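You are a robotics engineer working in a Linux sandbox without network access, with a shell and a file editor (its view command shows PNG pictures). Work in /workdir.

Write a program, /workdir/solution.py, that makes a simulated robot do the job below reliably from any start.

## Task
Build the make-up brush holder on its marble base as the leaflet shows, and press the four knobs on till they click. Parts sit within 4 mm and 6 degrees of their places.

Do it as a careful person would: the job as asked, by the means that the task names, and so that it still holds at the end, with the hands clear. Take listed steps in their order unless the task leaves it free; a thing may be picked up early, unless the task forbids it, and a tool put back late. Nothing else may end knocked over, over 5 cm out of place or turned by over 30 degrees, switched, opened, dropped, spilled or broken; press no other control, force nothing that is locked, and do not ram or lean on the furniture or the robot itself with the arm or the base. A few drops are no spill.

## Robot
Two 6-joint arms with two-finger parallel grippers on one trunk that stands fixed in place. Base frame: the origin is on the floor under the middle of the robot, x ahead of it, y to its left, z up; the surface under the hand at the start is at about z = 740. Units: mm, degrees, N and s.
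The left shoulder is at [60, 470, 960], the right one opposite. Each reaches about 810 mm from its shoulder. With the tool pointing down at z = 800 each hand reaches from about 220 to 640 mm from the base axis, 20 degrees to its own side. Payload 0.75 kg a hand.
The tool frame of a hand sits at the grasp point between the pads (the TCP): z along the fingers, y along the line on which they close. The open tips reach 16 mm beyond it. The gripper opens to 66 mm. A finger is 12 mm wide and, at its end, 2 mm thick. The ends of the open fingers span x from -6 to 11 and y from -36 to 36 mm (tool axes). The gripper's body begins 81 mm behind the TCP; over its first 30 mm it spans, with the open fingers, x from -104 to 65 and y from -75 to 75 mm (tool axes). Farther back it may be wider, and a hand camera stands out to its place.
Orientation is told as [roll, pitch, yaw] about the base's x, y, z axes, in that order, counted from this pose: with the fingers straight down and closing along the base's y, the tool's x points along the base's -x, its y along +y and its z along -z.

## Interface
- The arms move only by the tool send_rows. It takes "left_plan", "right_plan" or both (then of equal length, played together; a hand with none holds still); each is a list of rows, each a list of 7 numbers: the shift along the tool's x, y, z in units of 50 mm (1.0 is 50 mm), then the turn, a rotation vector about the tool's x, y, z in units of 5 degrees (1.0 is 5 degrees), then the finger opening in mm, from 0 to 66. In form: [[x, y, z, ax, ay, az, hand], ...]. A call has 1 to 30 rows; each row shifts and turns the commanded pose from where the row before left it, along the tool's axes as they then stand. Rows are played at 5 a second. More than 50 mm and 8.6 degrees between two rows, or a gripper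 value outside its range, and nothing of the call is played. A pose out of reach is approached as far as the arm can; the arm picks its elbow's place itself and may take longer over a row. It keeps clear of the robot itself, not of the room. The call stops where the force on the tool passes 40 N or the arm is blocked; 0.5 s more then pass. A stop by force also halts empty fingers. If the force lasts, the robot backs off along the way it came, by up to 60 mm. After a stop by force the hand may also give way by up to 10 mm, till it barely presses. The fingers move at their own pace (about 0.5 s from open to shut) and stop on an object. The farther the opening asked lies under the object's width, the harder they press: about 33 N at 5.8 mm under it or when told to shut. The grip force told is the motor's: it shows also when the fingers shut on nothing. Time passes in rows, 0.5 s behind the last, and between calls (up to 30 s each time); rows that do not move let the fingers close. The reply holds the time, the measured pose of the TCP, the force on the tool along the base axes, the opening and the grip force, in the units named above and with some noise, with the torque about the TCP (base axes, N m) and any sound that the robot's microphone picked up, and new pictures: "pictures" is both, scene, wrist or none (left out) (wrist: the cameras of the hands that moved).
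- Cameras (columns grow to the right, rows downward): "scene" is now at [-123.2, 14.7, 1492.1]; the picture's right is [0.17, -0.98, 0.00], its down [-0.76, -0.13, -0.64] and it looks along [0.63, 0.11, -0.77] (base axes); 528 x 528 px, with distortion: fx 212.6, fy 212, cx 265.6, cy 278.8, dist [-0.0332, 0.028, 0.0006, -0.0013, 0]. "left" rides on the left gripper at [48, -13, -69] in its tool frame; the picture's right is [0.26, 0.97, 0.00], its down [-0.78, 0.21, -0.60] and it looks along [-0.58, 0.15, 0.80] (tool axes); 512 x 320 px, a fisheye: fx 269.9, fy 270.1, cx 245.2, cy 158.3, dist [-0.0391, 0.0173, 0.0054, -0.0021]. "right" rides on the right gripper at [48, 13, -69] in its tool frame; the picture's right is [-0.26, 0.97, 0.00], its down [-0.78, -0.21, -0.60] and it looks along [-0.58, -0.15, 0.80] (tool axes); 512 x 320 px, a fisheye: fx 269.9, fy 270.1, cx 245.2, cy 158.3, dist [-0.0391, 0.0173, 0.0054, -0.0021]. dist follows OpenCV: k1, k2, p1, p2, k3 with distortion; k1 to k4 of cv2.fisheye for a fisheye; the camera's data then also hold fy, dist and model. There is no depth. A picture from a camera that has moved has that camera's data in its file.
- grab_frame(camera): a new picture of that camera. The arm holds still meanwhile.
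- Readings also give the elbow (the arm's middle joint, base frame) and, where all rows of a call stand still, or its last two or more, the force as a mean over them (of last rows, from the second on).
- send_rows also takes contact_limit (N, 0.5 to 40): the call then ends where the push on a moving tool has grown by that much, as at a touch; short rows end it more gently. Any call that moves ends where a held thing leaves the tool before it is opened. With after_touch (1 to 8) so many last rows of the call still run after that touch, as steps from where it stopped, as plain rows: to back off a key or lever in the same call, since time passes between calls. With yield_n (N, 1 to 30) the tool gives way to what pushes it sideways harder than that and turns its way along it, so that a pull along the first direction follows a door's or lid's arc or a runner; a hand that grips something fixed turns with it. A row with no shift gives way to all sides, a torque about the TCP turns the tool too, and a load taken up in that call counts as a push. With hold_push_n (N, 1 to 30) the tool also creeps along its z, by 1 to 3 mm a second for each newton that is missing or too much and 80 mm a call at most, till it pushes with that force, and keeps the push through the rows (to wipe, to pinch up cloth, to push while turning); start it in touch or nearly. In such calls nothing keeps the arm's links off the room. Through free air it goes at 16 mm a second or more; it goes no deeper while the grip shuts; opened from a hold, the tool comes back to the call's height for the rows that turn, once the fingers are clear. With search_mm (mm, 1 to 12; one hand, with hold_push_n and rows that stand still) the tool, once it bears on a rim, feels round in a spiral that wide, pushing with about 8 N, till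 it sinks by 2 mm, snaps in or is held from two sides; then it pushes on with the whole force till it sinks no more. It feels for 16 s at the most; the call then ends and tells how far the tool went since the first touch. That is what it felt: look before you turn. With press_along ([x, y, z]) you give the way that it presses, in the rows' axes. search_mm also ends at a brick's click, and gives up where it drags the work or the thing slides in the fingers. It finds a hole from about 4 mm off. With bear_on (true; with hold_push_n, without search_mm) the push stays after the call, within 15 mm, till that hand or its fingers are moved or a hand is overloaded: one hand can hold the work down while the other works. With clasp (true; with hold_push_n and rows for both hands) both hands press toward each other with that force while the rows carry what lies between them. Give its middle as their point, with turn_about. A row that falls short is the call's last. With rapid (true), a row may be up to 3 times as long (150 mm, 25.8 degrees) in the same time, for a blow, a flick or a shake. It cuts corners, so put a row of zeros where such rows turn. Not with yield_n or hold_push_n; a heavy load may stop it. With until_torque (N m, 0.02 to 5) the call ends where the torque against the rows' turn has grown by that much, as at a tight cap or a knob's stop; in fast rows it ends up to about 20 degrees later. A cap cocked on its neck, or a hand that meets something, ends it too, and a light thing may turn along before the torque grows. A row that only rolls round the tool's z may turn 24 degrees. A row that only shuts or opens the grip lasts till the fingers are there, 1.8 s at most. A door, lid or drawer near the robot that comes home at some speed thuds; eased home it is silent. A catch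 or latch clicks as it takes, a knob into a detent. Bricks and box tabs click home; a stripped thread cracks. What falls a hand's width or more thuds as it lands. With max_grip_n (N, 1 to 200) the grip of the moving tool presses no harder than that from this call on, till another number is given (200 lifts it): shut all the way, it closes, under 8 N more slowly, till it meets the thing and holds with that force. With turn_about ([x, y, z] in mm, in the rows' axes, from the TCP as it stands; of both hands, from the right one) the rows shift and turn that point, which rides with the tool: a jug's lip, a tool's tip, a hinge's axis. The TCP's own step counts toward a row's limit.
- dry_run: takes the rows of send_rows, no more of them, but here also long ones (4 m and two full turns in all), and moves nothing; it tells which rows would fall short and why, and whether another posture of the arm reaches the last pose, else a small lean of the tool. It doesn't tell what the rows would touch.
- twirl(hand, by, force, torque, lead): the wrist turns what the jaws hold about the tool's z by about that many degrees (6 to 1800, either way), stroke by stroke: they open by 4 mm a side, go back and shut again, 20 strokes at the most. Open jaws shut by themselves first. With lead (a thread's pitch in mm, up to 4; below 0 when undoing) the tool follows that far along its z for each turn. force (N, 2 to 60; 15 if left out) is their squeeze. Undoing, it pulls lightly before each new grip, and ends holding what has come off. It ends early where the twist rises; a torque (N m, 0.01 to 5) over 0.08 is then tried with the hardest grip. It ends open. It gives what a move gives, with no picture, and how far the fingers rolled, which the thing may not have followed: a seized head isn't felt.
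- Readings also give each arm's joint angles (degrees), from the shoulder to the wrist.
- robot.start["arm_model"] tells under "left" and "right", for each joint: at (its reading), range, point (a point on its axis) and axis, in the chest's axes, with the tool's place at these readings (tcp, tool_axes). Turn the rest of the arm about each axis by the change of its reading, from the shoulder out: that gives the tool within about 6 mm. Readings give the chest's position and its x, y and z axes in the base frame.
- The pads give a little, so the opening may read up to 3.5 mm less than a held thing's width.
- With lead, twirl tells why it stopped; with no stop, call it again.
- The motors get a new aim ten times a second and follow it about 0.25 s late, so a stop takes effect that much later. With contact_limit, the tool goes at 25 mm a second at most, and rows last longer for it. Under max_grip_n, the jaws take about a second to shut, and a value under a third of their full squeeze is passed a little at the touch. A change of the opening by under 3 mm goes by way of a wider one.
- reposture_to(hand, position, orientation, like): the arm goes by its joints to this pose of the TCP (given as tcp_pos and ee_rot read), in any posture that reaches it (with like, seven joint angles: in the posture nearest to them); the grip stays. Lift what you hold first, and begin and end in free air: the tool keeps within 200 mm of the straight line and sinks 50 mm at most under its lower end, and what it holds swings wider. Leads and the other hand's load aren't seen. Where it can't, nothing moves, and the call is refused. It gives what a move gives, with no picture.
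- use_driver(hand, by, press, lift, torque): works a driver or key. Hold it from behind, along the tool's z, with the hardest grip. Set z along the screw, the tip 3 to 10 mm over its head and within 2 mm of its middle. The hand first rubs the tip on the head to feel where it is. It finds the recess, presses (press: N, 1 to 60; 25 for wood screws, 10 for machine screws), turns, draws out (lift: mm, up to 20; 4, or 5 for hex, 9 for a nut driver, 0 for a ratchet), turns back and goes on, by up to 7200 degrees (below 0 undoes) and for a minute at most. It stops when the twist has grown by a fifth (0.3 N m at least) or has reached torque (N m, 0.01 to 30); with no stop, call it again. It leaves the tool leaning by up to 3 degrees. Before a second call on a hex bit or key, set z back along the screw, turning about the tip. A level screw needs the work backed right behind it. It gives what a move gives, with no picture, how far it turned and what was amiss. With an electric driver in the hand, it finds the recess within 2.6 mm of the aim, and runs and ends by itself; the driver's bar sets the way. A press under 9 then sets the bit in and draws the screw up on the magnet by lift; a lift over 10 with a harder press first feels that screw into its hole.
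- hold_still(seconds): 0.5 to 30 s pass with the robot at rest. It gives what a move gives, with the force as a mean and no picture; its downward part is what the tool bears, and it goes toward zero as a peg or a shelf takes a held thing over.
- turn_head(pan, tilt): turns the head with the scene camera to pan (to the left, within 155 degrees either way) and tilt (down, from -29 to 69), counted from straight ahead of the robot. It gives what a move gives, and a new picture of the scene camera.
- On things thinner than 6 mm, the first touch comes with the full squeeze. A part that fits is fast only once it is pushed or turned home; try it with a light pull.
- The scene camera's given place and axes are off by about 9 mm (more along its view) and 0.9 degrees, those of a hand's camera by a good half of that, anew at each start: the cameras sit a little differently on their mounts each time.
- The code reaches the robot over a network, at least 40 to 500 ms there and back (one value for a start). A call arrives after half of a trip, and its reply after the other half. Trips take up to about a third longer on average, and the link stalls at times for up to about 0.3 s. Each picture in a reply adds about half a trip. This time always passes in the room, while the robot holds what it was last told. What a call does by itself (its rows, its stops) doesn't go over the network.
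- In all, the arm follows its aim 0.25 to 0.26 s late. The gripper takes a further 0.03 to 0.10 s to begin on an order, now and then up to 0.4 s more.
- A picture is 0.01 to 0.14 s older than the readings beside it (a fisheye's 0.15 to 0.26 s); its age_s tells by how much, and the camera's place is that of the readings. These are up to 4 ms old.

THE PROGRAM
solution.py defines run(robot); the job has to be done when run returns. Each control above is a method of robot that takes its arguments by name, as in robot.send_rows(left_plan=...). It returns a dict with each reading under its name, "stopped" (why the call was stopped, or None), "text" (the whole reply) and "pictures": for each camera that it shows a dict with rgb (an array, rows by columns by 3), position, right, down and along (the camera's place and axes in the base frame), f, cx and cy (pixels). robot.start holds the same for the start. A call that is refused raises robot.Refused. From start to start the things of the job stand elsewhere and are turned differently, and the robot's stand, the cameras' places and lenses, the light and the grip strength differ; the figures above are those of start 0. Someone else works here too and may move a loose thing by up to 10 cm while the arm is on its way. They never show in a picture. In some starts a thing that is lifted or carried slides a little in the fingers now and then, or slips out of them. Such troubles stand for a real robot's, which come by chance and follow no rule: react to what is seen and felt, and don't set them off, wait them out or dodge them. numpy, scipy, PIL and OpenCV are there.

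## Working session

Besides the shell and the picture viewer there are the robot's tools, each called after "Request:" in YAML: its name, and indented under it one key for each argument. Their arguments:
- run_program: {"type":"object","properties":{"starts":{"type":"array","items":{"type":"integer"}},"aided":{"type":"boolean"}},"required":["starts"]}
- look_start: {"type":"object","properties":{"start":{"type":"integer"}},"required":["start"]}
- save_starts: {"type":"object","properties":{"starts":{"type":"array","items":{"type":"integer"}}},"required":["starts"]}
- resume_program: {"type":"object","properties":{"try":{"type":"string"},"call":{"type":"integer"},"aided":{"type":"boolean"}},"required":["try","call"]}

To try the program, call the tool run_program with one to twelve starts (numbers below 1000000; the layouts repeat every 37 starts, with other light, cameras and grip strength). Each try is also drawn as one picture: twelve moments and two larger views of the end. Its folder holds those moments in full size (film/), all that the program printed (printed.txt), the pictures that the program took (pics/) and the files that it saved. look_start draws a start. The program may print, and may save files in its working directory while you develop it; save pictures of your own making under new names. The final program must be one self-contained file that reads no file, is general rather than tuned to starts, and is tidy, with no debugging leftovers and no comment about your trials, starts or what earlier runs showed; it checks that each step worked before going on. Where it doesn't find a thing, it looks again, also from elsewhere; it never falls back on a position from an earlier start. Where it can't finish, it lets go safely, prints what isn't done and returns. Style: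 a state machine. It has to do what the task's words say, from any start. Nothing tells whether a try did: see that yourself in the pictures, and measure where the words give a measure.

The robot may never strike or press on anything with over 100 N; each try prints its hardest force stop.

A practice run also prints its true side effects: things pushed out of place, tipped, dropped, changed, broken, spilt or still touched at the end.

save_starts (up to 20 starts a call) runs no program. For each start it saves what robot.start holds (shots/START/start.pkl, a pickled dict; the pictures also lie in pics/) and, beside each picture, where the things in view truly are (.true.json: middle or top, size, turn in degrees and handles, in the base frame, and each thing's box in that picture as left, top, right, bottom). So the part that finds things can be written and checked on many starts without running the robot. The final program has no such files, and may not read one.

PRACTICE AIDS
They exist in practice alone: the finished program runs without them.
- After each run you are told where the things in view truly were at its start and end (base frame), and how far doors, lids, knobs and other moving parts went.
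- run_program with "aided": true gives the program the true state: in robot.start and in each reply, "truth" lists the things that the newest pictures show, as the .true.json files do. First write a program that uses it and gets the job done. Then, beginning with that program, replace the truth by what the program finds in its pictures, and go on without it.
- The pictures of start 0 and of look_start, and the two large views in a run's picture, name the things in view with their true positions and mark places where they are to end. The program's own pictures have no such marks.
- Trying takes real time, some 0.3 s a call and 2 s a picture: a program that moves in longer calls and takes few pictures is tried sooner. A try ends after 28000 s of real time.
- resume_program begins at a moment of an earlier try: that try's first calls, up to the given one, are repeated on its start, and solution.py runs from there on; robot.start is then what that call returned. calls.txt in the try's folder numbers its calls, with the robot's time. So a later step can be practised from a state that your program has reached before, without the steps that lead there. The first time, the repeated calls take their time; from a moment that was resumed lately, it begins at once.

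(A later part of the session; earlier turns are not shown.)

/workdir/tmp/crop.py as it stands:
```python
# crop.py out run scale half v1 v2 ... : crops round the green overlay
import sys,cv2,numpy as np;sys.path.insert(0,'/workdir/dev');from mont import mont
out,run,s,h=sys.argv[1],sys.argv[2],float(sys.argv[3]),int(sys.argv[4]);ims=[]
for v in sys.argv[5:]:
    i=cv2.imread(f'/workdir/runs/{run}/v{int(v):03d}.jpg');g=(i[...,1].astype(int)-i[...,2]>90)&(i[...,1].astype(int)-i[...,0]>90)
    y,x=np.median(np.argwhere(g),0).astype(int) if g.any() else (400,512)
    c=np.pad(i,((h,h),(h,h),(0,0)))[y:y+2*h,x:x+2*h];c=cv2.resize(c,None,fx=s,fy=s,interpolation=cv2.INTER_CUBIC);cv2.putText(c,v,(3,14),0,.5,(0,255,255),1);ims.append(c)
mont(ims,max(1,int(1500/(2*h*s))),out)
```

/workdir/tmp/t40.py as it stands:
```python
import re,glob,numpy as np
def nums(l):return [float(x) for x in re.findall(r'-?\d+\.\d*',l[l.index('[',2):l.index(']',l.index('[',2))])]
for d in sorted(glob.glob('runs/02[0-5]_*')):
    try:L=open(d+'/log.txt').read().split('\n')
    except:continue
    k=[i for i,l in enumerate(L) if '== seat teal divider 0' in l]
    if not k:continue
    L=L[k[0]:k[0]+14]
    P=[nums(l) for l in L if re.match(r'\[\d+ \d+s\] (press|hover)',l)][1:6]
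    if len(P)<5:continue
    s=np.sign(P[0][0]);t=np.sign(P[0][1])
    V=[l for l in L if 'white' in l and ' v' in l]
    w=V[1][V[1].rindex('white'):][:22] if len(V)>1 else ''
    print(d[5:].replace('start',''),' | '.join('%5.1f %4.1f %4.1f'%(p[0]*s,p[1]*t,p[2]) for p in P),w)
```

Request:
run_program:
  starts: [83,114,118,119,120,121,122,123,125,127,128,130]

```text
start 83: the program ran to its end; ended at 931 s after 569 calls; force stops 0; side effects: none; picture: runs/026_start83/film.png
truly, at the start (base frame, mm): marble base middle [372.0, 122.0, 748.0], turned -29.0 degrees; pink pane middle [551.0, 457.0, 795.0], turned -7.0 degrees; pink pane middle [545.0, 417.0, 795.0], turned -7.0 degrees; pink pane middle [540.0, 377.0, 795.0], turned -7.0 degrees; pink pane middle [535.0, 338.0, 795.0], turned -7.0 degrees; white divider middle [530.0, 298.0, 793.0], turned -7.0 degrees; teal divider middle [525.0, 259.0, 793.0], turned -7.0 degrees; grooved post middle [585.0, -31.0, 808.0], turned -90.0 degrees; grooved post middle [585.0, -87.0, 808.0], turned -90.0 degrees; grooved post middle [585.0, -143.0, 808.0], turned -90.0 degrees; grooved post middle [585.0, -199.0, 808.0], turned -90.0 degrees; top frame middle [485.0, -60.0, 764.0], turned -90.0 degrees; pearl knob middle [659.0, 123.0, 749.0], turned 69.0 degrees; pearl knob middle [607.0, 2.0, 758.0], turned 94.0 degrees; pearl knob middle [615.0, -331.0, 749.0], turned -100.0 degrees; pane board middle [537.0, 356.0, 752.0], turned -97.0 degrees
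truly, at the end (base frame, mm): marble base middle [362.0, 85.0, 748.0], turned -27.0 degrees; pink pane middle [323.0, 105.0, 799.0], turned -117.0 degrees; pink pane middle [382.0, 125.0, 799.0], turned -27.0 degrees; pink pane middle [343.0, 46.0, 799.0], turned -27.0 degrees; pink pane middle [402.0, 66.0, 799.0], turned -117.0 degrees; white divider middle [362.0, 86.0, 793.0], turned -27.0 degrees; teal divider middle [362.0, 85.0, 793.0], turned 63.0 degrees; grooved post middle [421.0, 105.0, 801.0], turned -26.0 degrees; grooved post middle [343.0, 145.0, 801.0], turned -27.0 degrees; grooved post middle [382.0, 26.0, 801.0], turned -27.0 degrees; grooved post middle [303.0, 66.0, 801.0], turned -27.0 degrees; top frame middle [363.0, 85.0, 844.0], turned -116.0 degrees; pearl knob middle [303.0, 66.0, 856.0], turned -12.0 degrees; pearl knob middle [382.0, 26.0, 856.0], turned -38.0 degrees; pearl knob middle [421.0, 105.0, 856.0], turned 148.0 degrees; pearl knob middle [343.0, 145.0, 856.0], turned -87.0 degrees
The holder is built.

start 114: the program ran to its end; ended at 827 s after 578 calls; force stops 0; side effects: none; picture: runs/026_start114/film.png
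truly, at the start (base frame, mm): marble base middle [436.0, 72.0, 748.0], turned -49.0 degrees; pink pane middle [431.0, 402.0, 795.0], turned 2.0 degrees; pink pane middle [432.0, 362.0, 795.0], turned 2.0 degrees; pink pane middle [434.0, 322.0, 795.0], turned 2.0 degrees; pink pane middle [435.0, 282.0, 795.0], turned 2.0 degrees; white divider middle [437.0, 242.0, 793.0], turned 2.0 degrees; teal divider middle [438.0, 202.0, 793.0], turned 2.0 degrees; grooved post middle [535.0, -81.0, 808.0], turned -90.0 degrees; grooved post middle [535.0, -137.0, 808.0], turned -90.0 degrees; grooved post middle [535.0, -193.0, 808.0], turned -90.0 degrees; grooved post middle [535.0, -249.0, 808.0], turned -90.0 degrees; top frame middle [435.0, -110.0, 764.0], turned -90.0 degrees; pearl knob middle [294.0, 110.0, 749.0], turned 92.0 degrees; pearl knob middle [447.0, -299.0, 749.0], turned -44.0 degrees; pearl knob middle [650.0, -65.0, 749.0], turned 28.0 degrees; pearl knob middle [573.0, -41.0, 749.0], turned 112.0 degrees
truly, at the end (base frame, mm): marble base middle [387.0, 48.0, 748.0], turned -7.0 degrees; pink pane middle [344.0, 54.0, 799.0], turned -97.0 degrees; pink pane middle [393.0, 91.0, 799.0], turned -7.0 degrees; pink pane middle [382.0, 4.0, 799.0], turned -8.0 degrees; pink pane middle [431.0, 42.0, 799.0], turned -97.0 degrees; white divider middle [387.0, 48.0, 793.0], turned -7.0 degrees; teal divider middle [387.0, 47.0, 793.0], turned 83.0 degrees; grooved post middle [436.0, 86.0, 801.0], turned -97.0 degrees; grooved post middle [349.0, 97.0, 801.0], turned -97.0 degrees; grooved post middle [425.0, -1.0, 801.0], turned -6.0 degrees; grooved post middle [338.0, 10.0, 801.0], turned -7.0 degrees; top frame middle [387.0, 48.0, 844.0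], turned -98.0 degrees; pearl knob middle [425.0, -1.0, 856.0], turned 34.0 degrees; pearl knob middle [338.0, 10.0, 856.0], turned -61.0 degrees; pearl knob middle [436.0, 86.0, 856.0], turned 90.0 degrees; pearl knob middle [349.0, 97.0, 856.0], turned -94.0 degrees
The holder is built.

start 118: the program ran to its end; ended at 836 s after 558 calls; force stops 0; side effects: none; picture: runs/026_start118/film.png
truly, at the start (base frame, mm): marble base middle [480.0, 83.0, 748.0], turned -170.0 degrees; pink pane middle [376.0, 408.0, 795.0], turned 2.0 degrees; pink pane middle [377.0, 368.0, 795.0], turned 2.0 degrees; pink pane middle [378.0, 328.0, 795.0], turned 2.0 degrees; pink pane middle [380.0, 289.0, 795.0], turned 2.0 degrees; white divider middle [381.0, 249.0, 793.0], turned 2.0 degrees; teal divider middle [382.0, 209.0, 793.0], turned 2.0 degrees; grooved post middle [435.0, -81.0, 808.0], turned -90.0 degrees; grooved post middle [435.0, -137.0, 808.0], turned -90.0 degrees; grooved post middle [435.0, -193.0, 808.0], turned -90.0 degrees; grooved post middle [435.0, -249.0, 808.0], turned -90.0 degrees; top frame middle [335.0, -110.0, 764.0], turned -90.0 degrees; pearl knob middle [510.0, -446.0, 749.0], turned 60.0 degrees; pearl knob middle [573.0, -162.0, 749.0], turned 0.0 degrees; pearl knob middle [559.0, -209.0, 749.0], turned -137.0 degrees; pearl knob middle [373.0, -18.0, 749.0], turned 43.0 degrees
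truly, at the end (base frame, mm): marble base middle [275.0, 102.0, 748.0], turned 172.0 degrees; pink pane middle [282.0, 146.0, 799.0], turned -8.0 degrees; pink pane middle [232.0, 109.0, 799.0], turned -98.0 degrees; pink pane middle [319.0, 97.0, 799.0], turned -98.0 degrees; pink pane middle [269.0, 59.0, 799.0], turned -9.0 degrees; white divider middle [275.0, 102.0, 793.0], turned -98.0 degrees; teal divider middle [275.0, 102.0, 793.0], turned 172.0 degrees; grooved post middle [325.0, 140.0, 801.0], turned -98.0 degrees; grooved post middle [237.0, 152.0, 801.0], turned -98.0 degrees; grooved post middle [312.0, 53.0, 801.0], turned -98.0 degrees; grooved post middle [225.0, 65.0, 801.0], turned -98.0 degrees; top frame middle [275.0, 102.0, 844.0], turned 82.0 degrees; pearl knob middle [237.0, 152.0, 856.0], turned -147.0 degrees; pearl knob middle [325.0, 140.0, 856.0], turned 71.0 degrees; pearl knob middle [225.0, 65.0, 856.0], turned -106.0 degrees; pearl knob middle [312.0, 53.0, 856.0], turned 114.0 degrees
The holder is built.

start 119: the program ran to its end; ended at 1013 s after 557 calls; force stops 0; side effects: none; picture: runs/026_start119/film.png
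truly, at the start (base frame, mm): marble base middle [401.0, 81.0, 748.0], turned 76.0 degrees; pink pane middle [461.0, 405.0, 795.0], turned 4.0 degrees; pink pane middle [464.0, 365.0, 795.0], turned 4.0 degrees; pink pane middle [467.0, 326.0, 795.0], turned 4.0 degrees; pink pane middle [470.0, 286.0, 795.0], turned 4.0 degrees; white divider middle [473.0, 246.0, 793.0], turned 4.0 degrees; teal divider middle [476.0, 206.0, 793.0], turned 4.0 degrees; grooved post middle [534.0, -72.0, 808.0], turned -91.0 degrees; grooved post middle [533.0, -128.0, 808.0], turned -91.0 degrees; grooved post middle [532.0, -184.0, 808.0], turned -91.0 degrees; grooved post middle [531.0, -240.0, 808.0], turned -91.0 degrees; top frame middle [434.0, -99.0, 764.0], turned -91.0 degrees; pearl knob middle [513.0, -298.0, 749.0], turned 84.0 degrees; pearl knob middle [294.0, 63.0, 749.0], turned 154.0 degrees; pearl knob middle [355.0, -297.0, 749.0], turned -130.0 degrees; pearl knob middle [555.0, 81.0, 749.0], turned -121.0 degrees
truly, at the end (base frame, mm): marble base middle [382.0, 65.0, 748.0], turned 78.0 degrees; pink pane middle [340.0, 75.0, 799.0], turned -102.0 degrees; pink pane middle [392.0, 108.0, 799.0], turned -12.0 degrees; pink pane middle [374.0, 22.0, 799.0], turned -13.0 degrees; pink pane middle [426.0, 56.0, 799.0], turned -102.0 degrees; white divider middle [383.0, 65.0, 793.0], turned -12.0 degrees; teal divider middle [382.0, 65.0, 793.0], turned 78.0 degrees; grooved post middle [435.0, 99.0, 801.0], turned -12.0 degrees; grooved post middle [349.0, 117.0, 801.0], turned -102.0 degrees; grooved post middle [416.0, 12.0, 801.0], turned -102.0 degrees; grooved post middle [330.0, 31.0, 801.0], turned -12.0 degrees; top frame middle [382.0,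 65.0, 844.0], turned -102.0 degrees; pearl knob middle [349.0, 117.0, 856.0], turned 51.0 degrees; pearl knob middle [330.0, 31.0, 856.0], turned -158.0 degrees; pearl knob middle [435.0, 99.0, 856.0], turned 177.0 degrees; pearl knob middle [416.0, 12.0, 856.0], turned -74.0 degrees
The holder is built.

start 120: the program ran to its end; ended at 754 s after 505 calls; force stops 0; side effects: none; picture: runs/026_start120/film.png
truly, at the start (base frame, mm): marble base middle [372.0, 122.0, 748.0], turned -29.0 degrees; pink pane middle [550.0, 457.0, 795.0], turned -7.0 degrees; pink pane middle [545.0, 417.0, 795.0], turned -7.0 degrees; pink pane middle [540.0, 378.0, 795.0], turned -7.0 degrees; pink pane middle [535.0, 338.0, 795.0], turned -7.0 degrees; white divider middle [530.0, 299.0, 793.0], turned -7.0 degrees; teal divider middle [524.0, 259.0, 793.0], turned -7.0 degrees; grooved post middle [585.0, -31.0, 808.0], turned -90.0 degrees; grooved post middle [585.0, -87.0, 808.0], turned -90.0 degrees; grooved post middle [585.0, -143.0, 808.0], turned -90.0 degrees; grooved post middle [585.0, -199.0, 808.0], turned -90.0 degrees; top frame middle [485.0, -60.0, 764.0], turned -90.0 degrees; pearl knob middle [543.0, 33.0, 749.0], turned 15.0 degrees; pearl knob middle [659.0, 123.0, 749.0], turned 69.0 degrees; pearl knob middle [607.0, 2.0, 758.0], turned 94.0 degrees; pearl knob middle [616.0, -331.0, 749.0], turned -100.0 degrees
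truly, at the end (base frame, mm): marble base middle [366.0, 86.0, 748.0], turned -26.0 degrees; pink pane middle [327.0, 106.0, 799.0], turned -116.0 degrees; pink pane middle [386.0, 125.0, 799.0], turned -26.0 degrees; pink pane middle [347.0, 46.0, 799.0], turned -26.0 degrees; pink pane middle [406.0, 67.0, 799.0], turned -116.0 degrees; white divider middle [366.0, 86.0, 793.0], turned -26.0 degrees; teal divider middle [366.0, 86.0, 793.0], turned 64.0 degrees; grooved post middle [425.0, 107.0, 801.0], turned -26.0 degrees; grooved post middle [346.0, 145.0, 801.0], turned -26.0 degrees; grooved post middle [386.0, 27.0, 801.0], turned -26.0 degrees; grooved post middle [307.0, 66.0, 801.0], turned -27.0 degrees; top frame middle [366.0, 86.0, 844.0], turned -116.0 degrees; pearl knob middle [307.0, 66.0, 856.0], turned 98.0 degrees; pearl knob middle [386.0, 27.0, 856.0], turned 112.0 degrees; pearl knob middle [425.0, 107.0, 856.0], turned 119.0 degrees; pearl knob middle [346.0, 145.0, 856.0], turned -117.0 degrees
The holder is built.

start 121: the program ran to its end; ended at 867 s after 571 calls; force stops 0; side effects: none; picture: runs/026_start121/film.png
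truly, at the start (base frame, mm): marble base middle [380.0, 77.0, 748.0], turned 158.0 degrees; pink pane middle [396.0, 409.0, 795.0], turned 12.0 degrees; pink pane middle [405.0, 370.0, 795.0], turned 12.0 degrees; pink pane middle [413.0, 331.0, 795.0], turned 12.0 degrees; pink pane middle [421.0, 292.0, 795.0], turned 12.0 degrees; white divider middle [429.0, 253.0, 793.0], turned 12.0 degrees; teal divider middle [437.0, 214.0, 793.0], turned 12.0 degrees; grooved post middle [538.0, -79.0, 808.0], turned -90.0 degrees; grooved post middle [538.0, -135.0, 808.0], turned -90.0 degrees; grooved post middle [538.0, -191.0, 808.0], turned -90.0 degrees; grooved post middle [539.0, -247.0, 808.0], turned -90.0 degrees; top frame middle [438.0, -108.0, 764.0], turned -90.0 degrees; pearl knob middle [353.0, -273.0, 749.0], turned 170.0 degrees; pearl knob middle [523.0, -277.0, 758.0], turned -178.0 degrees; pearl knob middle [283.0, -135.0, 749.0], turned -16.0 degrees; pane board middle [417.0, 310.0, 752.0], turned -78.0 degrees
truly, at the end (base frame, mm): marble base middle [351.0, 60.0, 748.0], turned 158.0 degrees; pink pane middle [311.0, 77.0, 799.0], turned -112.0 degrees; pink pane middle [368.0, 101.0, 799.0], turned -22.0 degrees; pink pane middle [335.0, 19.0, 799.0], turned -22.0 degrees; pink pane middle [392.0, 44.0, 799.0], turned -112.0 degrees; white divider middle [352.0, 60.0, 793.0], turned -22.0 degrees; teal divider middle [351.0, 60.0, 793.0], turned 68.0 degrees; grooved post middle [327.0, 117.0, 801.0], turned -112.0 degrees; grooved post middle [376.0, 3.0, 801.0], turned -112.0 degrees; grooved post middle [294.0, 36.0, 801.0], turned -112.0 degrees; top frame middle [352.0, 60.0, 844.0], turned -22.0 degrees; pearl knob middle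 [408.0, 84.0, 856.0], turned -111.0 degrees; pearl knob middle [295.0, 36.0, 856.0], turned 131.0 degrees; pearl knob middle [327.0, 117.0, 856.0], turned 160.0 degrees; pearl knob middle [376.0, 3.0, 856.0], turned -37.0 degrees; pane board middle [417.0, 310.0, 752.0], turned -78.0 degrees
The holder is built.

start 122: the program ran to its end; ended at 1010 s after 589 calls; force stops 0; side effects: none; picture: runs/026_start122/film.png
truly, at the start (base frame, mm): marble base middle [511.0, 82.0, 748.0], turned 22.0 degrees; pink pane middle [444.0, 412.0, 795.0], turned 3.0 degrees; pink pane middle [446.0, 372.0, 795.0], turned 3.0 degrees; pink pane middle [449.0, 332.0, 795.0], turned 3.0 degrees; pink pane middle [451.0, 292.0, 795.0], turned 3.0 degrees; white divider middle [453.0, 252.0, 793.0], turned 3.0 degrees; teal divider middle [455.0, 212.0, 793.0], turned 3.0 degrees; grooved post middle [535.0, -81.0, 808.0], turned -90.0 degrees; grooved post middle [535.0, -137.0, 808.0], turned -90.0 degrees; grooved post middle [535.0, -193.0, 808.0], turned -90.0 degrees; grooved post middle [535.0, -249.0, 808.0], turned -90.0 degrees; top frame middle [435.0, -110.0, 764.0], turned -90.0 degrees; pearl knob middle [716.0, -210.0, 749.0], turned 45.0 degrees; pearl knob middle [480.0, -341.0, 749.0], turned 171.0 degrees; pearl knob middle [314.0, -58.0, 749.0], turned 106.0 degrees; post board middle [463.0, -165.0, 751.0], turned -90.0 degrees
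truly, at the end (base frame, mm): marble base middle [325.0, 50.0, 748.0], turned 31.0 degrees; pink pane middle [303.0, 88.0, 799.0], turned -149.0 degrees; pink pane middle [287.0, 28.0, 799.0], turned -58.0 degrees; pink pane middle [363.0, 73.0, 799.0], turned -59.0 degrees; pink pane middle [348.0, 13.0, 799.0], turned -149.0 degrees; white divider middle [325.0, 50.0, 793.0], turned -59.0 degrees; teal divider middle [325.0, 50.0, 793.0], turned -149.0 degrees; grooved post middle [339.0, 111.0, 801.0], turned -58.0 degrees; grooved post middle [385.0, 36.0, 801.0], turned -59.0 degrees; grooved post middle [264.0, 65.0, 801.0], turned -150.0 degrees; grooved post middle [310.0, -10.0, 801.0], turned -59.0 degrees; top frame middle [325.0, 50.0, 844.0], turned -59.0 degrees; pearl knob middle [310.0, -10.0, 856.0], turned -148.0 degrees; pearl knob middle [385.0, 36.0, 856.0], turned 87.0 degrees; pearl knob middle [264.0, 65.0, 856.0], turned 32.0 degrees; pearl knob middle [339.0, 111.0, 856.0], turned 28.0 degrees
The holder is built.

start 123: the program ran to its end; ended at 916 s after 603 calls; force stops 0; side effects: none; picture: runs/026_start123/film.png
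truly, at the start (base frame, mm): marble base middle [486.0, 68.0, 748.0], turned -98.0 degrees; pink pane middle [537.0, 418.0, 795.0], turned 0.0 degrees; pink pane middle [538.0, 378.0, 795.0], turned 0.0 degrees; pink pane middle [538.0, 338.0, 795.0], turned 0.0 degrees; pink pane middle [538.0, 298.0, 795.0], turned 0.0 degrees; white divider middle [539.0, 259.0, 793.0], turned 0.0 degrees; teal divider middle [539.0, 219.0, 793.0], turned 0.0 degrees; grooved post middle [585.0, -81.0, 808.0], turned -90.0 degrees; grooved post middle [585.0, -137.0, 808.0], turned -90.0 degrees; grooved post middle [585.0, -193.0, 808.0], turned -90.0 degrees; grooved post middle [585.0, -249.0, 808.0], turned -90.0 degrees; top frame middle [485.0, -110.0, 764.0], turned -90.0 degrees; pearl knob middle [329.0, 22.0, 749.0], turned -167.0 degrees; pearl knob middle [652.0, -205.0, 749.0], turned -107.0 degrees; pearl knob middle [652.0, 74.0, 749.0], turned -82.0 degrees; pearl knob middle [383.0, -171.0, 749.0], turned 31.0 degrees
truly, at the end (base frame, mm): marble base middle [367.0, 40.0, 748.0], turned -97.0 degrees; pink pane middle [373.0, 84.0, 799.0], turned -7.0 degrees; pink pane middle [324.0, 46.0, 799.0], turned -97.0 degrees; pink pane middle [411.0, 35.0, 799.0], turned -97.0 degrees; pink pane middle [362.0, -3.0, 799.0], turned -8.0 degrees; white divider middle [367.0, 40.0, 793.0], turned -97.0 degrees; teal divider middle [368.0, 40.0, 793.0], turned 173.0 degrees; grooved post middle [416.0, 79.0, 801.0], turned -7.0 degrees; grooved post middle [329.0, 90.0, 801.0], turned -6.0 degrees; grooved post middle [405.0, -9.0, 801.0], turned -7.0 degrees; grooved post middle [318.0, 2.0, 801.0], turned -97.0 degrees; top frame middle [367.0, 40.0, 844.0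], turned -7.0 degrees; pearl knob middle [416.0, 79.0, 856.0], turned 16.0 degrees; pearl knob middle [318.0, 2.0, 856.0], turned -84.0 degrees; pearl knob middle [405.0, -9.0, 856.0], turned -20.0 degrees; pearl knob middle [329.0, 90.0, 856.0], turned -12.0 degrees
The holder is built.

start 125: the program ran to its end; ended at 280 s after 161 calls; force stops 0; side effects: none; picture: runs/026_start125/film.png
truly, at the start (base frame, mm): marble base middle [535.0, 90.0, 748.0], turned -78.0 degrees; pink pane middle [484.0, 415.0, 795.0], turned 10.0 degrees; pink pane middle [491.0, 376.0, 795.0], turned 10.0 degrees; pink pane middle [498.0, 336.0, 795.0], turned 10.0 degrees; pink pane middle [506.0, 297.0, 795.0], turned 10.0 degrees; white divider middle [513.0, 258.0, 793.0], turned 10.0 degrees; teal divider middle [520.0, 219.0, 793.0], turned 10.0 degrees; grooved post middle [535.0, -81.0, 808.0], turned -90.0 degrees; grooved post middle [535.0, -137.0, 808.0], turned -90.0 degrees; grooved post middle [535.0, -193.0, 808.0], turned -90.0 degrees; grooved post middle [535.0, -249.0, 808.0], turned -90.0 degrees; top frame middle [435.0, -110.0, 764.0], turned -90.0 degrees; pearl knob middle [280.0, 105.0, 749.0], turned 157.0 degrees; pearl knob middle [510.0, -287.0, 758.0], turned -152.0 degrees; pearl knob middle [325.0, -265.0, 749.0], turned -8.0 degrees; post board middle [463.0, -165.0, 751.0], turned -90.0 degrees
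truly, at the end (base frame, mm): marble base middle [328.0, 50.0, 748.0], turned -76.0 degrees; pink pane middle [484.0, 415.0, 795.0], turned 10.0 degrees; pink pane middle [491.0, 376.0, 795.0], turned 10.0 degrees; pink pane middle [498.0, 336.0, 795.0], turned 10.0 degrees; pink pane middle [506.0, 297.0, 795.0], turned 10.0 degrees; white divider middle [314.0, 45.0, 792.0], turned -77.0 degrees; teal divider middle [520.0, 219.0, 793.0], turned 10.0 degrees; grooved post middle [535.0, -81.0, 808.0], turned -90.0 degrees; grooved post middle [535.0, -137.0, 808.0], turned -90.0 degrees; grooved post middle [535.0, -193.0, 808.0], turned -90.0 degrees; grooved post middle [535.0, -249.0, 808.0], turned -90.0 degrees; top frame middle [435.0, -110.0, 764.0], turned -90.0 degrees; pearl knob middle [338.0, 199.0, 749.0], turned 117.0 degrees; pearl knob middle [510.0, -287.0, 758.0], turned -152.0 degrees; pearl knob middle [325.0, -265.0, 749.0], turned -8.0 degrees; pearl knob middle [637.0, -169.0, 749.0], turned 113.0 degrees
Not done (the white divider is not where it should be): teal divider, post, post, post, post, pink pane, pink pane, pink pane, pink pane, top frame, knob, knob, knob, knob

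start 127: the program ran to its end; ended at 932 s after 525 calls; force stops 0; side effects: none; picture: runs/026_start127/film.png
truly, at the start (base frame, mm): marble base middle [414.0, 182.0, 748.0], turned 54.0 degrees; pink pane middle [484.0, 516.0, 795.0], turned -10.0 degrees; pink pane middle [478.0, 477.0, 795.0], turned -10.0 degrees; pink pane middle [471.0, 437.0, 795.0], turned -10.0 degrees; pink pane middle [464.0, 398.0, 795.0], turned -10.0 degrees; white divider middle [457.0, 359.0, 793.0], turned -10.0 degrees; teal divider middle [450.0, 319.0, 793.0], turned -10.0 degrees; grooved post middle [507.0, 17.0, 808.0], turned -90.0 degrees; grooved post middle [507.0, -39.0, 808.0], turned -90.0 degrees; grooved post middle [507.0, -95.0, 808.0], turned -90.0 degrees; grooved post middle [508.0, -151.0, 808.0], turned -90.0 degrees; top frame middle [407.0, -13.0, 764.0], turned -90.0 degrees; pearl knob middle [552.0, 237.0, 749.0], turned 135.0 degrees; pearl knob middle [564.0, -4.0, 749.0], turned 148.0 degrees; pearl knob middle [294.0, 86.0, 749.0], turned 30.0 degrees; pearl knob middle [452.0, -231.0, 749.0], turned 152.0 degrees
truly, at the end (base frame, mm): marble base middle [303.0, 147.0, 748.0], turned 76.0 degrees; pink pane middle [260.0, 157.0, 799.0], turned -104.0 degrees; pink pane middle [313.0, 189.0, 799.0], turned -14.0 degrees; pink pane middle [292.0, 104.0, 799.0], turned -14.0 degrees; pink pane middle [345.0, 136.0, 799.0], turned -104.0 degrees; white divider middle [303.0, 146.0, 793.0], turned -14.0 degrees; teal divider middle [303.0, 146.0, 793.0], turned 76.0 degrees; grooved post middle [335.0, 93.0, 801.0], turned -14.0 degrees; grooved post middle [356.0, 179.0, 801.0], turned -104.0 degrees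; grooved post middle [270.0, 200.0, 801.0], turned -104.0 degrees; grooved post middle [250.0, 114.0, 801.0], turned -14.0 degrees; top frame middle [302.0, 147.0, 844.0], turned -14.0 degrees; pearl knob middle [249.0, 114.0, 856.0], turned -58.0 degrees; pearl knob middle [335.0, 93.0, 856.0], turned -164.0 degrees; pearl knob middle [270.0, 200.0, 856.0], turned 176.0 degrees; pearl knob middle [356.0, 179.0, 856.0], turned 99.0 degrees
The holder is built.

start 128: the program ran to its end; ended at 858 s after 609 calls; force stops 0; side effects: none; picture: runs/026_start128/film.png
truly, at the start (base frame, mm): marble base middle [519.0, 119.0, 748.0], turned -71.0 degrees; pink pane middle [414.0, 461.0, 795.0], turned 11.0 degrees; pink pane middle [422.0, 422.0, 795.0], turned 11.0 degrees; pink pane middle [430.0, 383.0, 795.0], turned 11.0 degrees; pink pane middle [437.0, 343.0, 795.0], turned 11.0 degrees; white divider middle [445.0, 304.0, 793.0], turned 11.0 degrees; teal divider middle [453.0, 265.0, 793.0], turned 11.0 degrees; grooved post middle [429.0, -42.0, 808.0], turned -85.0 degrees; grooved post middle [433.0, -98.0, 808.0], turned -85.0 degrees; grooved post middle [438.0, -154.0, 808.0], turned -85.0 degrees; grooved post middle [443.0, -209.0, 808.0], turned -85.0 degrees; top frame middle [331.0, -79.0, 764.0], turned -85.0 degrees; pearl knob middle [361.0, 31.0, 749.0], turned -121.0 degrees; pearl knob middle [628.0, -212.0, 749.0], turned -155.0 degrees; pearl knob middle [573.0, -67.0, 749.0], turned 41.0 degrees; pearl knob middle [440.0, -337.0, 749.0], turned 139.0 degrees
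truly, at the end (base frame, mm): marble base middle [266.0, 102.0, 748.0], turned -96.0 degrees; pink pane middle [270.0, 146.0, 799.0], turned -5.0 degrees; pink pane middle [222.0, 107.0, 799.0], turned -95.0 degrees; pink pane middle [310.0, 98.0, 799.0], turned -96.0 degrees; pink pane middle [262.0, 59.0, 799.0], turned -6.0 degrees; white divider middle [266.0, 102.0, 793.0], turned -95.0 degrees; teal divider middle [267.0, 102.0, 793.0], turned 174.0 degrees; grooved post middle [306.0, 54.0, 801.0], turned -95.0 degrees; grooved post middle [314.0, 142.0, 801.0], turned -5.0 degrees; grooved post middle [226.0, 151.0, 801.0], turned -95.0 degrees; grooved post middle [218.0, 63.0, 801.0], turned -95.0 degrees; top frame middle [265.0, 103.0, 844.0], turned -95.0 degrees; pearl knob middle [306.0, 54.0, 856.0], turned -54.0 degrees; pearl knob middle [314.0, 142.0, 856.0], turned -90.0 degrees; pearl knob middle [218.0, 63.0, 856.0], turned 46.0 degrees; pearl knob middle [226.0, 151.0, 856.0], turned 124.0 degrees
The holder is built.

start 130: the program ran to its end; ended at 1016 s after 672 calls; force stops 0; side effects: none; picture: runs/026_start130/film.png
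truly, at the start (base frame, mm): marble base middle [320.0, 65.0, 748.0], turned 10.0 degrees; pink pane middle [455.0, 402.0, 795.0], turned -7.0 degrees; pink pane middle [451.0, 363.0, 795.0], turned -7.0 degrees; pink pane middle [446.0, 323.0, 795.0], turned -7.0 degrees; pink pane middle [441.0, 283.0, 795.0], turned -7.0 degrees; white divider middle [437.0, 244.0, 793.0], turned -7.0 degrees; teal divider middle [432.0, 204.0, 793.0], turned -7.0 degrees; grooved post middle [422.0, -76.0, 808.0], turned -75.0 degrees; grooved post middle [437.0, -130.0, 808.0], turned -75.0 degrees; grooved post middle [451.0, -184.0, 808.0], turned -75.0 degrees; grooved post middle [465.0, -238.0, 808.0], turned -75.0 degrees; top frame middle [333.0, -129.0, 764.0], turned -75.0 degrees; pearl knob middle [440.0, 39.0, 749.0], turned -118.0 degrees; pearl knob middle [317.0, -270.0, 758.0], turned -5.0 degrees; pearl knob middle [395.0, -47.0, 758.0], turned 177.0 degrees; pearl knob middle [517.0, -300.0, 749.0], turned 126.0 degrees
truly, at the end (base frame, mm): marble base middle [320.0, 64.0, 748.0], turned 10.0 degrees; pink pane middle [312.0, 108.0, 799.0], turned 10.0 degrees; pink pane middle [277.0, 57.0, 799.0], turned -80.0 degrees; pink pane middle [364.0, 72.0, 799.0], turned -80.0 degrees; pink pane middle [328.0, 21.0, 799.0], turned 10.0 degrees; white divider middle [320.0, 64.0, 793.0], turned -80.0 degrees; teal divider middle [321.0, 64.0, 793.0], turned -170.0 degrees; grooved post middle [371.0, 29.0, 801.0], turned 10.0 degrees; grooved post middle [356.0, 115.0, 801.0], turned -80.0 degrees; grooved post middle [269.0, 100.0, 801.0], turned 100.0 degrees; grooved post middle [284.0, 13.0, 801.0], turned -80.0 degrees; top frame middle [319.0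, 64.0, 844.0], turned 10.0 degrees; pearl knob middle [371.0, 29.0, 856.0], turned -136.0 degrees; pearl knob middle [269.0, 100.0, 856.0], turned 69.0 degrees; pearl knob middle [356.0, 115.0, 856.0], turned 97.0 degrees; pearl knob middle [284.0, 13.0, 856.0], turned 123.0 degrees
The holder is built.
```

```bash
cd /workdir; python tmp/s.py 026 | cut -c1-230; sed -i 's/02\[0-5\]/026/' tmp/t40.py; python tmp/t40.py;  awk '/== release white/{p=1} p' runs/026_start125/log.txt | head -40 | cut -c1-220
```

```text
026_start83 slide W1 T1 P1 P1 P2 P1 p1 p2 p1 p1 F1 <knob or its seat is out of reach>@422 <knob may lie on its side>@430 study:0 K1 K1 K1 K1 END 930s
026_start114 <knob may lie on its side>@29 study:0 slide W1 T1 P1 P1 P1 slide P1 p2 p1 p1 p1 F1 K1 <knob may lie on its side>@462 study:90 mv K1 K1 K1 END 827s
026_start118 slide W1 T1 P3 P1 P1 P1 p2 p1 p1 p1 F1 K1 K1 K1 K3 END 836s
026_start119 mv slide W1 T2 P1 P1 P1 P1 p1 p1 p1 p1 F1 < knob is not where it should be>@428 K1 K1 K1 K1 END 1013s
026_start120 slide W1 T1 P1 P1 P1 P1 p1 p1 p1 p1 F1 <knob or its seat is out of reach>@380+ K1 < knob is not where it should be>@414 K1 K1 K1 END 754s
026_start121 slide W1 T1 P1 P1 P1 P1 p1 p1 p3 p1 F1 K1 <knob may lie on its side>@444 study:0 K1 K1 K1 END 867s
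026_start122 slide W2 T1 P1 P1 P1 P1 p1 p1 p1 p1 F1 K1 < knob is not where it should be>@458 K1 <knob may lie on its side>@493 study:0 < knob is not where it should be>@507 K1 K1 END 1010s
026_start123 mv slide W1 T1 P1 P1 P2 P1 p2 p3 p1 p1 F1 < knob is not where it should be>@467 K1 K1 K1 K1 END 916s
026_start125 mv slide W1 < white divider is not where it should be>@118+++++++ END 280s
026_start127 < knob is not where it should be>@29 slide W1 T1 P1 P1 P1 P1 p1 p1 p1 p1 F1 K1 < knob is not where it should be>@428 K1 K1 K1 END 932s
026_start128 mv <fingers missed marble base>@61 slide W1 < white divider is not where it should be>@135 T3 P1 P1 P1 P1 p1 p1 p1 p1 F1 <knob or its seat is out of reach>@442 < knob is not where it should be>@448 K1 K1 K1 K1 END 858
026_start130 W1 < white divider is not where it should be>@77 T6 P1 P1 P2 P7 p2 p1 p1 p1 F1 K1 K1 K1 <knob may lie on its side>@629 study:0 K1 END 1016s
026_114  25.3 16.7 78.3 |  24.3 15.7 75.2 |   5.7  8.6 77.6 |   4.8  8.4 75.2 |  -0.6  8.3 42.7 white  r:0.46/9 l!0.26
026_118  25.8 16.5 79.6 |  23.7 17.8 75.0 |   7.3  9.3 77.0 |   5.5  8.1 76.0 |  -0.6  8.5 43.9 white  r:0.50/6 l:0.31
026_119  25.1 15.9 80.5 |  24.7 15.7 75.5 |   6.9  8.5 77.7 |   6.7  8.9 75.3 |  -0.5  9.6 44.6 white  r:0.43/8 l:0.31
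026_120  25.4 16.2 79.0 |  25.7 15.6 74.6 |   8.3  9.2 77.7 |   5.9  9.4 74.7 |  -0.1 10.0 43.9 white  r:0.39/7 l:0.36
026_121  25.4 16.2 79.9 |  24.8 15.3 74.5 |   6.8  8.6 77.6 |   6.8  8.7 74.7 |  -0.2  9.4 45.6 white  r:0.38/7 l:0.35
026_122  25.5 17.6 79.3 |  24.9 17.6 74.7 |   7.9  9.7 78.8 |   6.0 11.4 72.9 |  -0.7 11.1 41.1 white  r:0.34/6 l!0.24
026_123  25.7 16.0 80.0 |  24.0 15.2 75.3 |   5.5  9.3 76.4 |   4.5  7.8 74.3 |  -0.8  8.8 43.3 white  r:0.32/6 l!0.19
026_125  32.0 15.8 78.0 |  29.5 15.5 74.7 |   6.9  8.4 78.1 |   4.3  7.8 75.8 |   2.9  6.4 93.7 white ABSENT r!0.20/7 
026_127  26.5 16.6 79.9 |  24.4 15.0 74.9 |   5.6  8.2 77.2 |   5.8  7.6 76.1 |  -0.4  7.5 45.3 white  r:0.39/7 l:0.45
026_83  25.5 15.6 80.1 |  23.8 15.9 75.9 |   6.4  9.0 76.7 |   4.6  9.3 74.2 |  -1.7  8.6 43.2 white  r:0.37/7 l:0.42
[95 158s] == release white divider 1
[96 162s] press [ 2.5  1.4  0.3 16.1 -0.4  0.4]
[99 167s] == check
       v19 marbl  r:0.86/37 l:0.76/50; white  r:0.39/9 l!0.28/17 r!0.40/9 l!0.28/18 r!0.14/10 l!0.13/18;
   left at [ 0.   0.1  0.  21.4 -0.  -0. ]
[101 170s] == survey
[101 170s] == place_base
[101 170s] == fetch
[101 170s] pick teal divider left [522.4 217.3 753.1] lean 1 tilt 0
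       v21 teal  l:0.57/18; teal  l:0.63/19;
[114 193s] == carry
       v23 marbl  r:0.80/51 l:0.69/36; teal  l:0.50/11 r:0.81/14; white ABSENT r!0.24/7 l!0.15/8 r!0.21/7 l!0.15/9 r!0.06/7 l!0.20/9;
[118 203s] TROUBLE Gone('the white divider is not where it should be')
[118 203s] == recover
[118 203s] == carry_on
[118 203s] == change_view
[120 206s] == carry
       v25 marbl  r:0.86/46 l:0.73/36; teal  l:0.50/11 r:0.81/16; white ABSENT r!0.29/8 l!0.16/8 r!0.30/8 l!0.14/9 r!0.08/8 l!0.22/9;
[121 207s] TROUBLE Gone('the white divider is not where it should be')
[121 207s] == recover
[121 207s] == carry_on
[121 207s] == change_view
[123 210s] == carry
       v27 marbl  r:0.81/51 l:0.72/36; teal  l:0.50/12 r:0.82/14; white ABSENT r!0.26/8 l!0.15/8 r!0.26/8 l!0.14/9 r!0.07/7 l!0.22/9;
[124 211s] TROUBLE Gone('the white divider is not where it should be')
[124 211s] == recover
[124 211s] == carry_on
[124 211s] == change_view
[126 214s] == carry
       v29 marbl  r:0.86/46 l:0.72/36; teal  l:0.50/11 r:0.81/16; white ABSENT r!0.29/8 l!0.14/9 r!0.29/8 l!0.14/9 r!0.07/7 l!0.22/9;
[127 214s] TROUBLE Gone('the white divider is not where it should be')
[127 214s] == recover
[127 214s] == carry_on
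[127 214s] == change_view
[129 217s] == carry
       v31 marbl  r:0.80/51 l:0.72/36; teal  l:0.49/11 r:0.83/14; white ABSENT r!0.19/7 l!0.17/8 r!0.22/8 l!0.16/9 r!0.08/7 l!0.21/9;
[130 218s] TROUBLE Gone('the white divider is not where it should be')
[130 218s] == recover
[130 218s] == carry_on
[130 218s] == change_view
```

```bash
cd /workdir && python tmp/crop.py /tmp/a.jpg 026_start125 1.6 115 19 20 23 24 && awk '/== release white/{p=1} p' runs/026_start130/log.txt | head -60 | cut -c1-230
```

```text
[47 62s] == release white divider 1
[48 66s] press [ 1.  -0.   1.  16.1 -0.3 -0. ]
[51 70s] == check
       v10 marbl  r:0.79/40 l:0.88/46; white  r:0.34/9 l:0.38/14 r!0.34/9 l!0.38/14 r!0.07/10 l!0.15/19;
   left at [ 0.2  0.1  0.1 18.9  0.   0.1]
[53 72s] == survey
[53 72s] == place_base
[53 72s] == fetch
[53 72s] pick teal divider left [435.6 207.2 753. ] lean 2 tilt 0
       v12 teal  l:0.60/19; teal  l:0.63/21;
[64 88s] == carry
       v14 marbl  r:0.73/51 l:0.80/34; teal  l:0.55/11 r:0.61/13; white  r:0.42/5 l:0.46/12 r:0.42/5 l:0.46/12 r!0.06/9 l!0.05/15;
[68 98s] look [ 0.6 -1.2 91.4 -0.  -0.3  0.4] [0.4 0.3 0.4] [-0.   0.1  0.1 19.1  0.   0.1]
[68 98s] == seat teal divider 0
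[69 101s] hover [ 27.5 -14.6  83.2   0.3  29.7  -0.1]
       v16 marbl  r:0.76/51 l:0.77/38; teal  l:0.55/12 r:0.69/13; white  r:0.33/6 l!0.22/12 r!0.33/6 l!0.22/12 r!0.05/9 l!0.09/19;
[70 102s] look [ 27.6 -15.6  83.1   0.3  29.8  -0.3] [0.3 0.3 0.4] [-0.   0.2  0.1 19.   0.   0.1]
[73 105s] hover [ 25.6 -16.6  79.6  -0.1  30.    0. ]
[74 106s] press [ 23.2 -16.7  76.5  -0.1  30.1   0.2]
[75 109s] press [ 6.8 -8.9 77.8  0.  30.2  0.2]
[76 113s] press [ 5.9 -9.6 76.   0.2  5.4 -0.1]
       v18 marbl  r:0.75/50 l:0.73/38; teal  l:0.47/12 r:0.66/13; white ABSENT r!0.18/7 l!0.27/14 r!0.18/7 l!0.27/14 r!0.07/7 l!0.12/9;
[77 114s] TROUBLE Gone('the white divider is not where it should be')
[77 114s] == recover
[77 114s] == carry_on
[77 114s] == change_view
[79 116s] == carry
       v20 marbl  r:0.75/51 l:0.74/37; teal  l:0.45/11 r:0.71/16; white  r:0.34/6 l!0.09/14 r!0.33/6 l!0.29/15 r!0.06/7 l!0.13/9;
[80 117s] look [ 6.6 -8.6 76.3  0.3  4.9  0.1] [0.3 0.3 0.4] [ 0.   0.  -0.   2.9  0.  -0.1]
[80 117s] == seat teal divider 1
[81 121s] press [-0.6 -8.7 44.1 -0.   0.   0. ]
       v22 marbl  r:0.73/51 l:0.79/32; teal  l:0.40/11 r:0.70/14; white  r:0.41/4 l:0.42/9 r:0.42/4 l:0.42/9 r!0.17/5 l!0.13/9;
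[82 121s] look [-1.2 -8.8 43.7  0.   0.3  0.1] [0.3 0.2 0.3] [-0.1 -0.   0.  -0.5 -0.  -0. ]
[85 125s] hover [-0.2 -8.2 43.7 -8.  -0.1 -0.4]
[86 126s] press [-0.8 -7.4 41.  -7.7  0.1 -0.2]
[87 127s] press [ 0.6 -5.2 38.8 -7.8 -0.2  0. ]
[88 130s] press [ 1.5  0.4 33.  -0.1  0.1 -0.2]
[89 133s] press [-0.3  0.5  9.6  0.   0.1 -0.3]
[90 134s] press [ 0.7  0.9  5.6  0.1 -0.9 -0.4]
[91 136s] trace [-0.4  3.4  4.6  0.6  0.2 -0.1]
[92 138s] press [-0.7  3.9  4.5  0.7  0.3 -0.1]
[93 139s] press [ 0.   1.1  7.   0.1 -0.7 -0.3]
[94 145s] trace [-0.7  1.7  0.7  0.3  0.2  0.3]
[95 147s] press [-0.9  2.1  0.5  0.4  0.3  0.2]
       v24 marbl  r:0.79/37 l:0.69/27; teal  l:0.45/8 r:0.62/10; white  r!0.00/3 l:0.43/4 r!0.00/3 l!0.37/4 r!0.23/3 l!0.11/11;
[96 148s] look [ 0.2  1.3  1.9  0.  -0.8 -0. ] [0.3 0.3 0.6] [ 0.4 -0.1  0.   0.6  0.   0.1]
[96 148s] == seat teal divider 2
[97 149s] press [-0.   0.8  6.2  0.1 -0.7  0.1]
[98 152s] trace [-0.9  3.6  5.7  0.6  0.2  0.1]
[99 154s] press [-1.3  4.3  5.6  0.8  0.4 -0. ]
[100 155s] press [-0.   0.3  6.4  0.4 -0.9 -0.3]
[101 161s] trace [-1.4  1.5  1.7  0.3  0.3  0.1]
[102 162s] press [-1.4  1.6  1.6  0.4  0.4  0.2]
       v26 marbl  r:0.79/37 l:0.68/29; teal  l:0.44/9 r:0.58/10 l:0.47/8 r:0.59/13; white  r:0.44/3 l:0.32/4 r:0.45/3 l!0.32/4 r!0.25/3 l!0.12/10;
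[103 163s] look [ 0.2  1.   2.1  0.  -0.8 -0. ] [0.3 0.3 0.7] [ 0.6 -0.3  0.1  0.   0.1  0.2]
[103 163s] == change_view
[105 166s] == carry
       v28 marbl  r:0.79/37 l:0.68/29; teal  l:0.48/8 r:0.60/8; white  r:0.44/8 l:0.32/4 r:0.43/8 l!0.30/4 r!0.06/3 l!0.12/10;
[106 167s] look [ 0.4  1.2  2.9 -0.  -1.2  0. ] [0.5 0.4 0.8] [ 0.8 -0.4  0.2 -0.7  0.3 -0. ]
[106 167s] == seat teal divider 3
```

View /tmp/a.jpg

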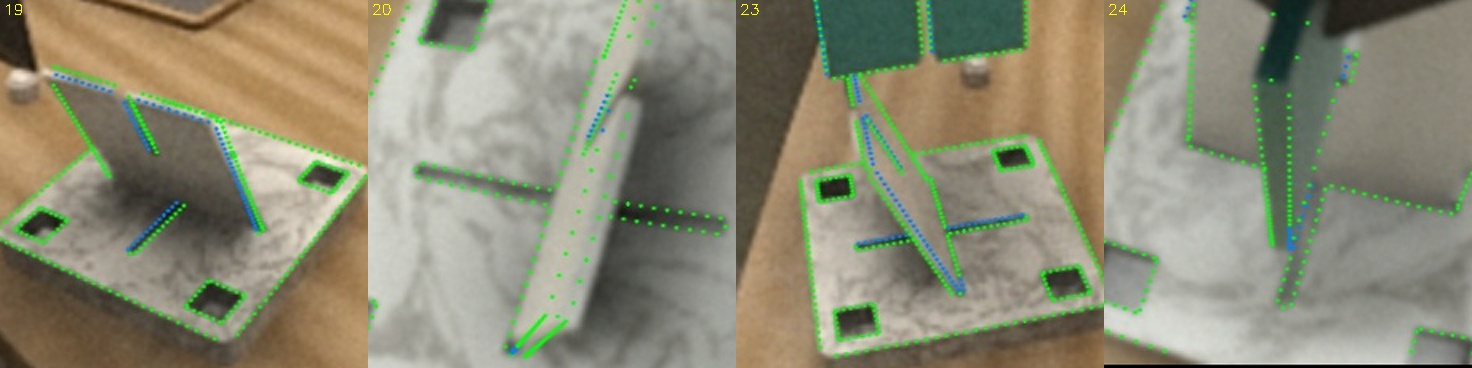

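```bash
cd /workdir && cat tmp/ck.py tmp/t33.py; ls runs/026_start125/ck*; sed -n '/^def plate_shape/,/^def post_shape/p' src/b_shapes.py; grep -n "OFF_WHITE" src/b_shapes.py
```

```text
import sys,os,glob,pickle;sys.path.insert(0,'/workdir')
os.chdir('/workdir/tmp')
import solution as S
from solution import *
class Fake:
    Refused=type('Refused',(Exception,),{})
    def dry_run(self,**k):return {'text':'every row is in reach'}
S.ROBOT[0]=Fake()
def load(run,n):
    fs=sorted(glob.glob(f'/workdir/runs/{run}/ck_*.pkl'));f=[f for f in fs if int(f[-8:-4])<=n][-1]
    b,name=S.restore(f);print(f[-11:],name);return b
import json
def replay(b,run,n):
    """sets the hands' readings to those of call n and returns views of that call's pictures"""
    L={e['n']:e for e in pickle.load(open(f'/workdir/runs/{run}/log.pkl','rb'))}
    for h in b.rig.hands:h.read(L[n]['reply'])
    vs=[];num=sorted({int(os.path.basename(f).split('_')[0]) for f in glob.glob(f'/workdir/runs/{run}/pics/*.png')})[1:]
    n=num[[k for k in L if L[k]['args'].get('pictures')=='wrist'].index(n)]
    for h in b.rig.hands:
        p=f'/workdir/runs/{run}/pics/{n:03d}_{h.side}'
        if os.path.exists(p+'.png'):
            pic=json.load(open(p+'.json'));pic['rgb']=cv2.imread(p+'.png')[...,::-1].copy()
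            v=View(pic,h.camera,b.rig.obstacles(),b.rig.hulls(h));v.nv=900+len(vs);v.who=h.side[0];v.fitted=[];vs.append(v)
    return vs
def zoom(v,body,name,half=40,s=10):
    c=v.pixels(apply(body.pose(),body.shape.cloud().mean(0)));x0,y0=(c-half).astype(int)
    im=np.pad(v.pic['rgb'][...,::-1],((half*2,)*2,(half*2,)*2,(0,0)))[y0+2*half:y0+4*half,x0+2*half:x0+4*half]
    im=cv2.resize(im.copy(),None,fx=s,fy=s,interpolation=cv2.INTER_CUBIC)
    m,share,sl=v.edges([body]);off,mer=v.peaks(m,4);uv,n=m[:,:2],m[:,2:4]
    for p,nn,o,m in zip(uv,n,off,mer):
        P=lambda q:tuple(int(a) for a in (q-(x0,y0)+.5)*s)
        cv2.circle(im,P(p),2,(0,255,0),-1)
        for oo,mm in zip(o,m):
            if mm>0.15:cv2.circle(im,P(p+nn*oo),2,(0,0,255) if mm>.5 else (255,0,0),-1)
    cv2.imwrite(name,(255*(im[::-1,::-1]/255.)**.75).astype(np.uint8))
from ck import *
def go(run,ck,n,tag,half=48):
    b=load(run,ck);f=b.fitter
    L={e['n']:e for e in pickle.load(open(f'/workdir/runs/{run}/log.pkl','rb'))}
    for j in L:
        if ck<j<n:
            for h in b.rig.hands:h.read(L[j]['reply'])
    vs=replay(b,run,n);vs=vs if f.watcher.side=='left' else vs[::-1]
    confirm_base(vs,b.base)
    for k,v in enumerate(vs):zoom(v,f.part,f'z{tag}{k}.png',half,int(380/half))
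    return b,vs
if __name__=='__main__':
    go('024_start54',59,62,0);go('024_start55',314,317,1)
    cv2.imwrite('m.png',np.vstack([np.hstack([cv2.imread(f'z{t}{k}.png') for k in(0,1)]) for t in(0,1)]))
runs/026_start125/ck_0038.pkl
runs/026_start125/ck_0057.pkl
runs/026_start125/ck_0072.pkl
runs/026_start125/ck_0083.pkl
runs/026_start125/ck_0101.pkl
runs/026_start125/ck_0114.pkl
runs/026_start125/ck_0118.pkl
runs/026_start125/ck_0120.pkl
runs/026_start125/ck_0121.pkl
runs/026_start125/ck_0123.pkl
runs/026_start125/ck_0124.pkl
runs/026_start125/ck_0126.pkl
runs/026_start125/ck_0127.pkl
runs/026_start125/ck_0129.pkl
runs/026_start125/ck_0130.pkl
runs/026_start125/ck_0132.pkl
runs/026_start125/ck_0133.pkl
runs/026_start125/ck_0135.pkl
runs/026_start125/ck_0136.pkl
runs/026_start125/ck_0138.pkl
def plate_shape(size, colour, tint, slot=None):
    """Origin in the middle of the lower edge, x along it; slot gives the heights of the cut."""
    s = Shape(colour)
    w, h, t = size[0] / 2, size[1], PLATE_HALF
    spans = [(-w, w)] if slot is None else [(-w, -4.0), (4.0, w)]
    for y in (-1, 1):
        for x in (-1, 1):
            s.edge((x * w, y * t, 0), (x * w, y * t, h), (0, y, 0), (x, 0, 0), margin=2.5)
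            if slot:
                s.edge((x * 1.9, y * t, slot[0]), (x * 1.9, y * t, slot[1]), (0, y, 0), (-x, 0, 0), margin=5.0)
        for a, b in spans:
            s.edge((a, y * t, h), (b, y * t, h), (0, y, 0), (0, 0, 1), margin=2.5)
            s.edge((a, y * t, 0), (b, y * t, 0), (0, y, 0), (0, 0, -1), margin=2.5)
    for x in (-1, 1):
        s.edge((x * w, -t, h), (x * w, t, h), (x, 0, 0), (0, 0, 1), worth=0.5)
    if slot is None:
        s.box((-w, -t, 0), (w, t, h))
    else:
        s.box((-w, -t, 0), (-1.9, t, h))
        s.box((1.9, -t, 0), (w, t, h))
        s.box((-3, -t, slot[1] % h), (3, t, slot[0] or h))
    s.paint([(x, 0, z) for x in (7 - w, 10, w - 7) for z in (h - 30, h - 6)], tint)
    return s


def post_shape():
10:OFF_WHITE = (0.5, -0.05, -0.5)
```

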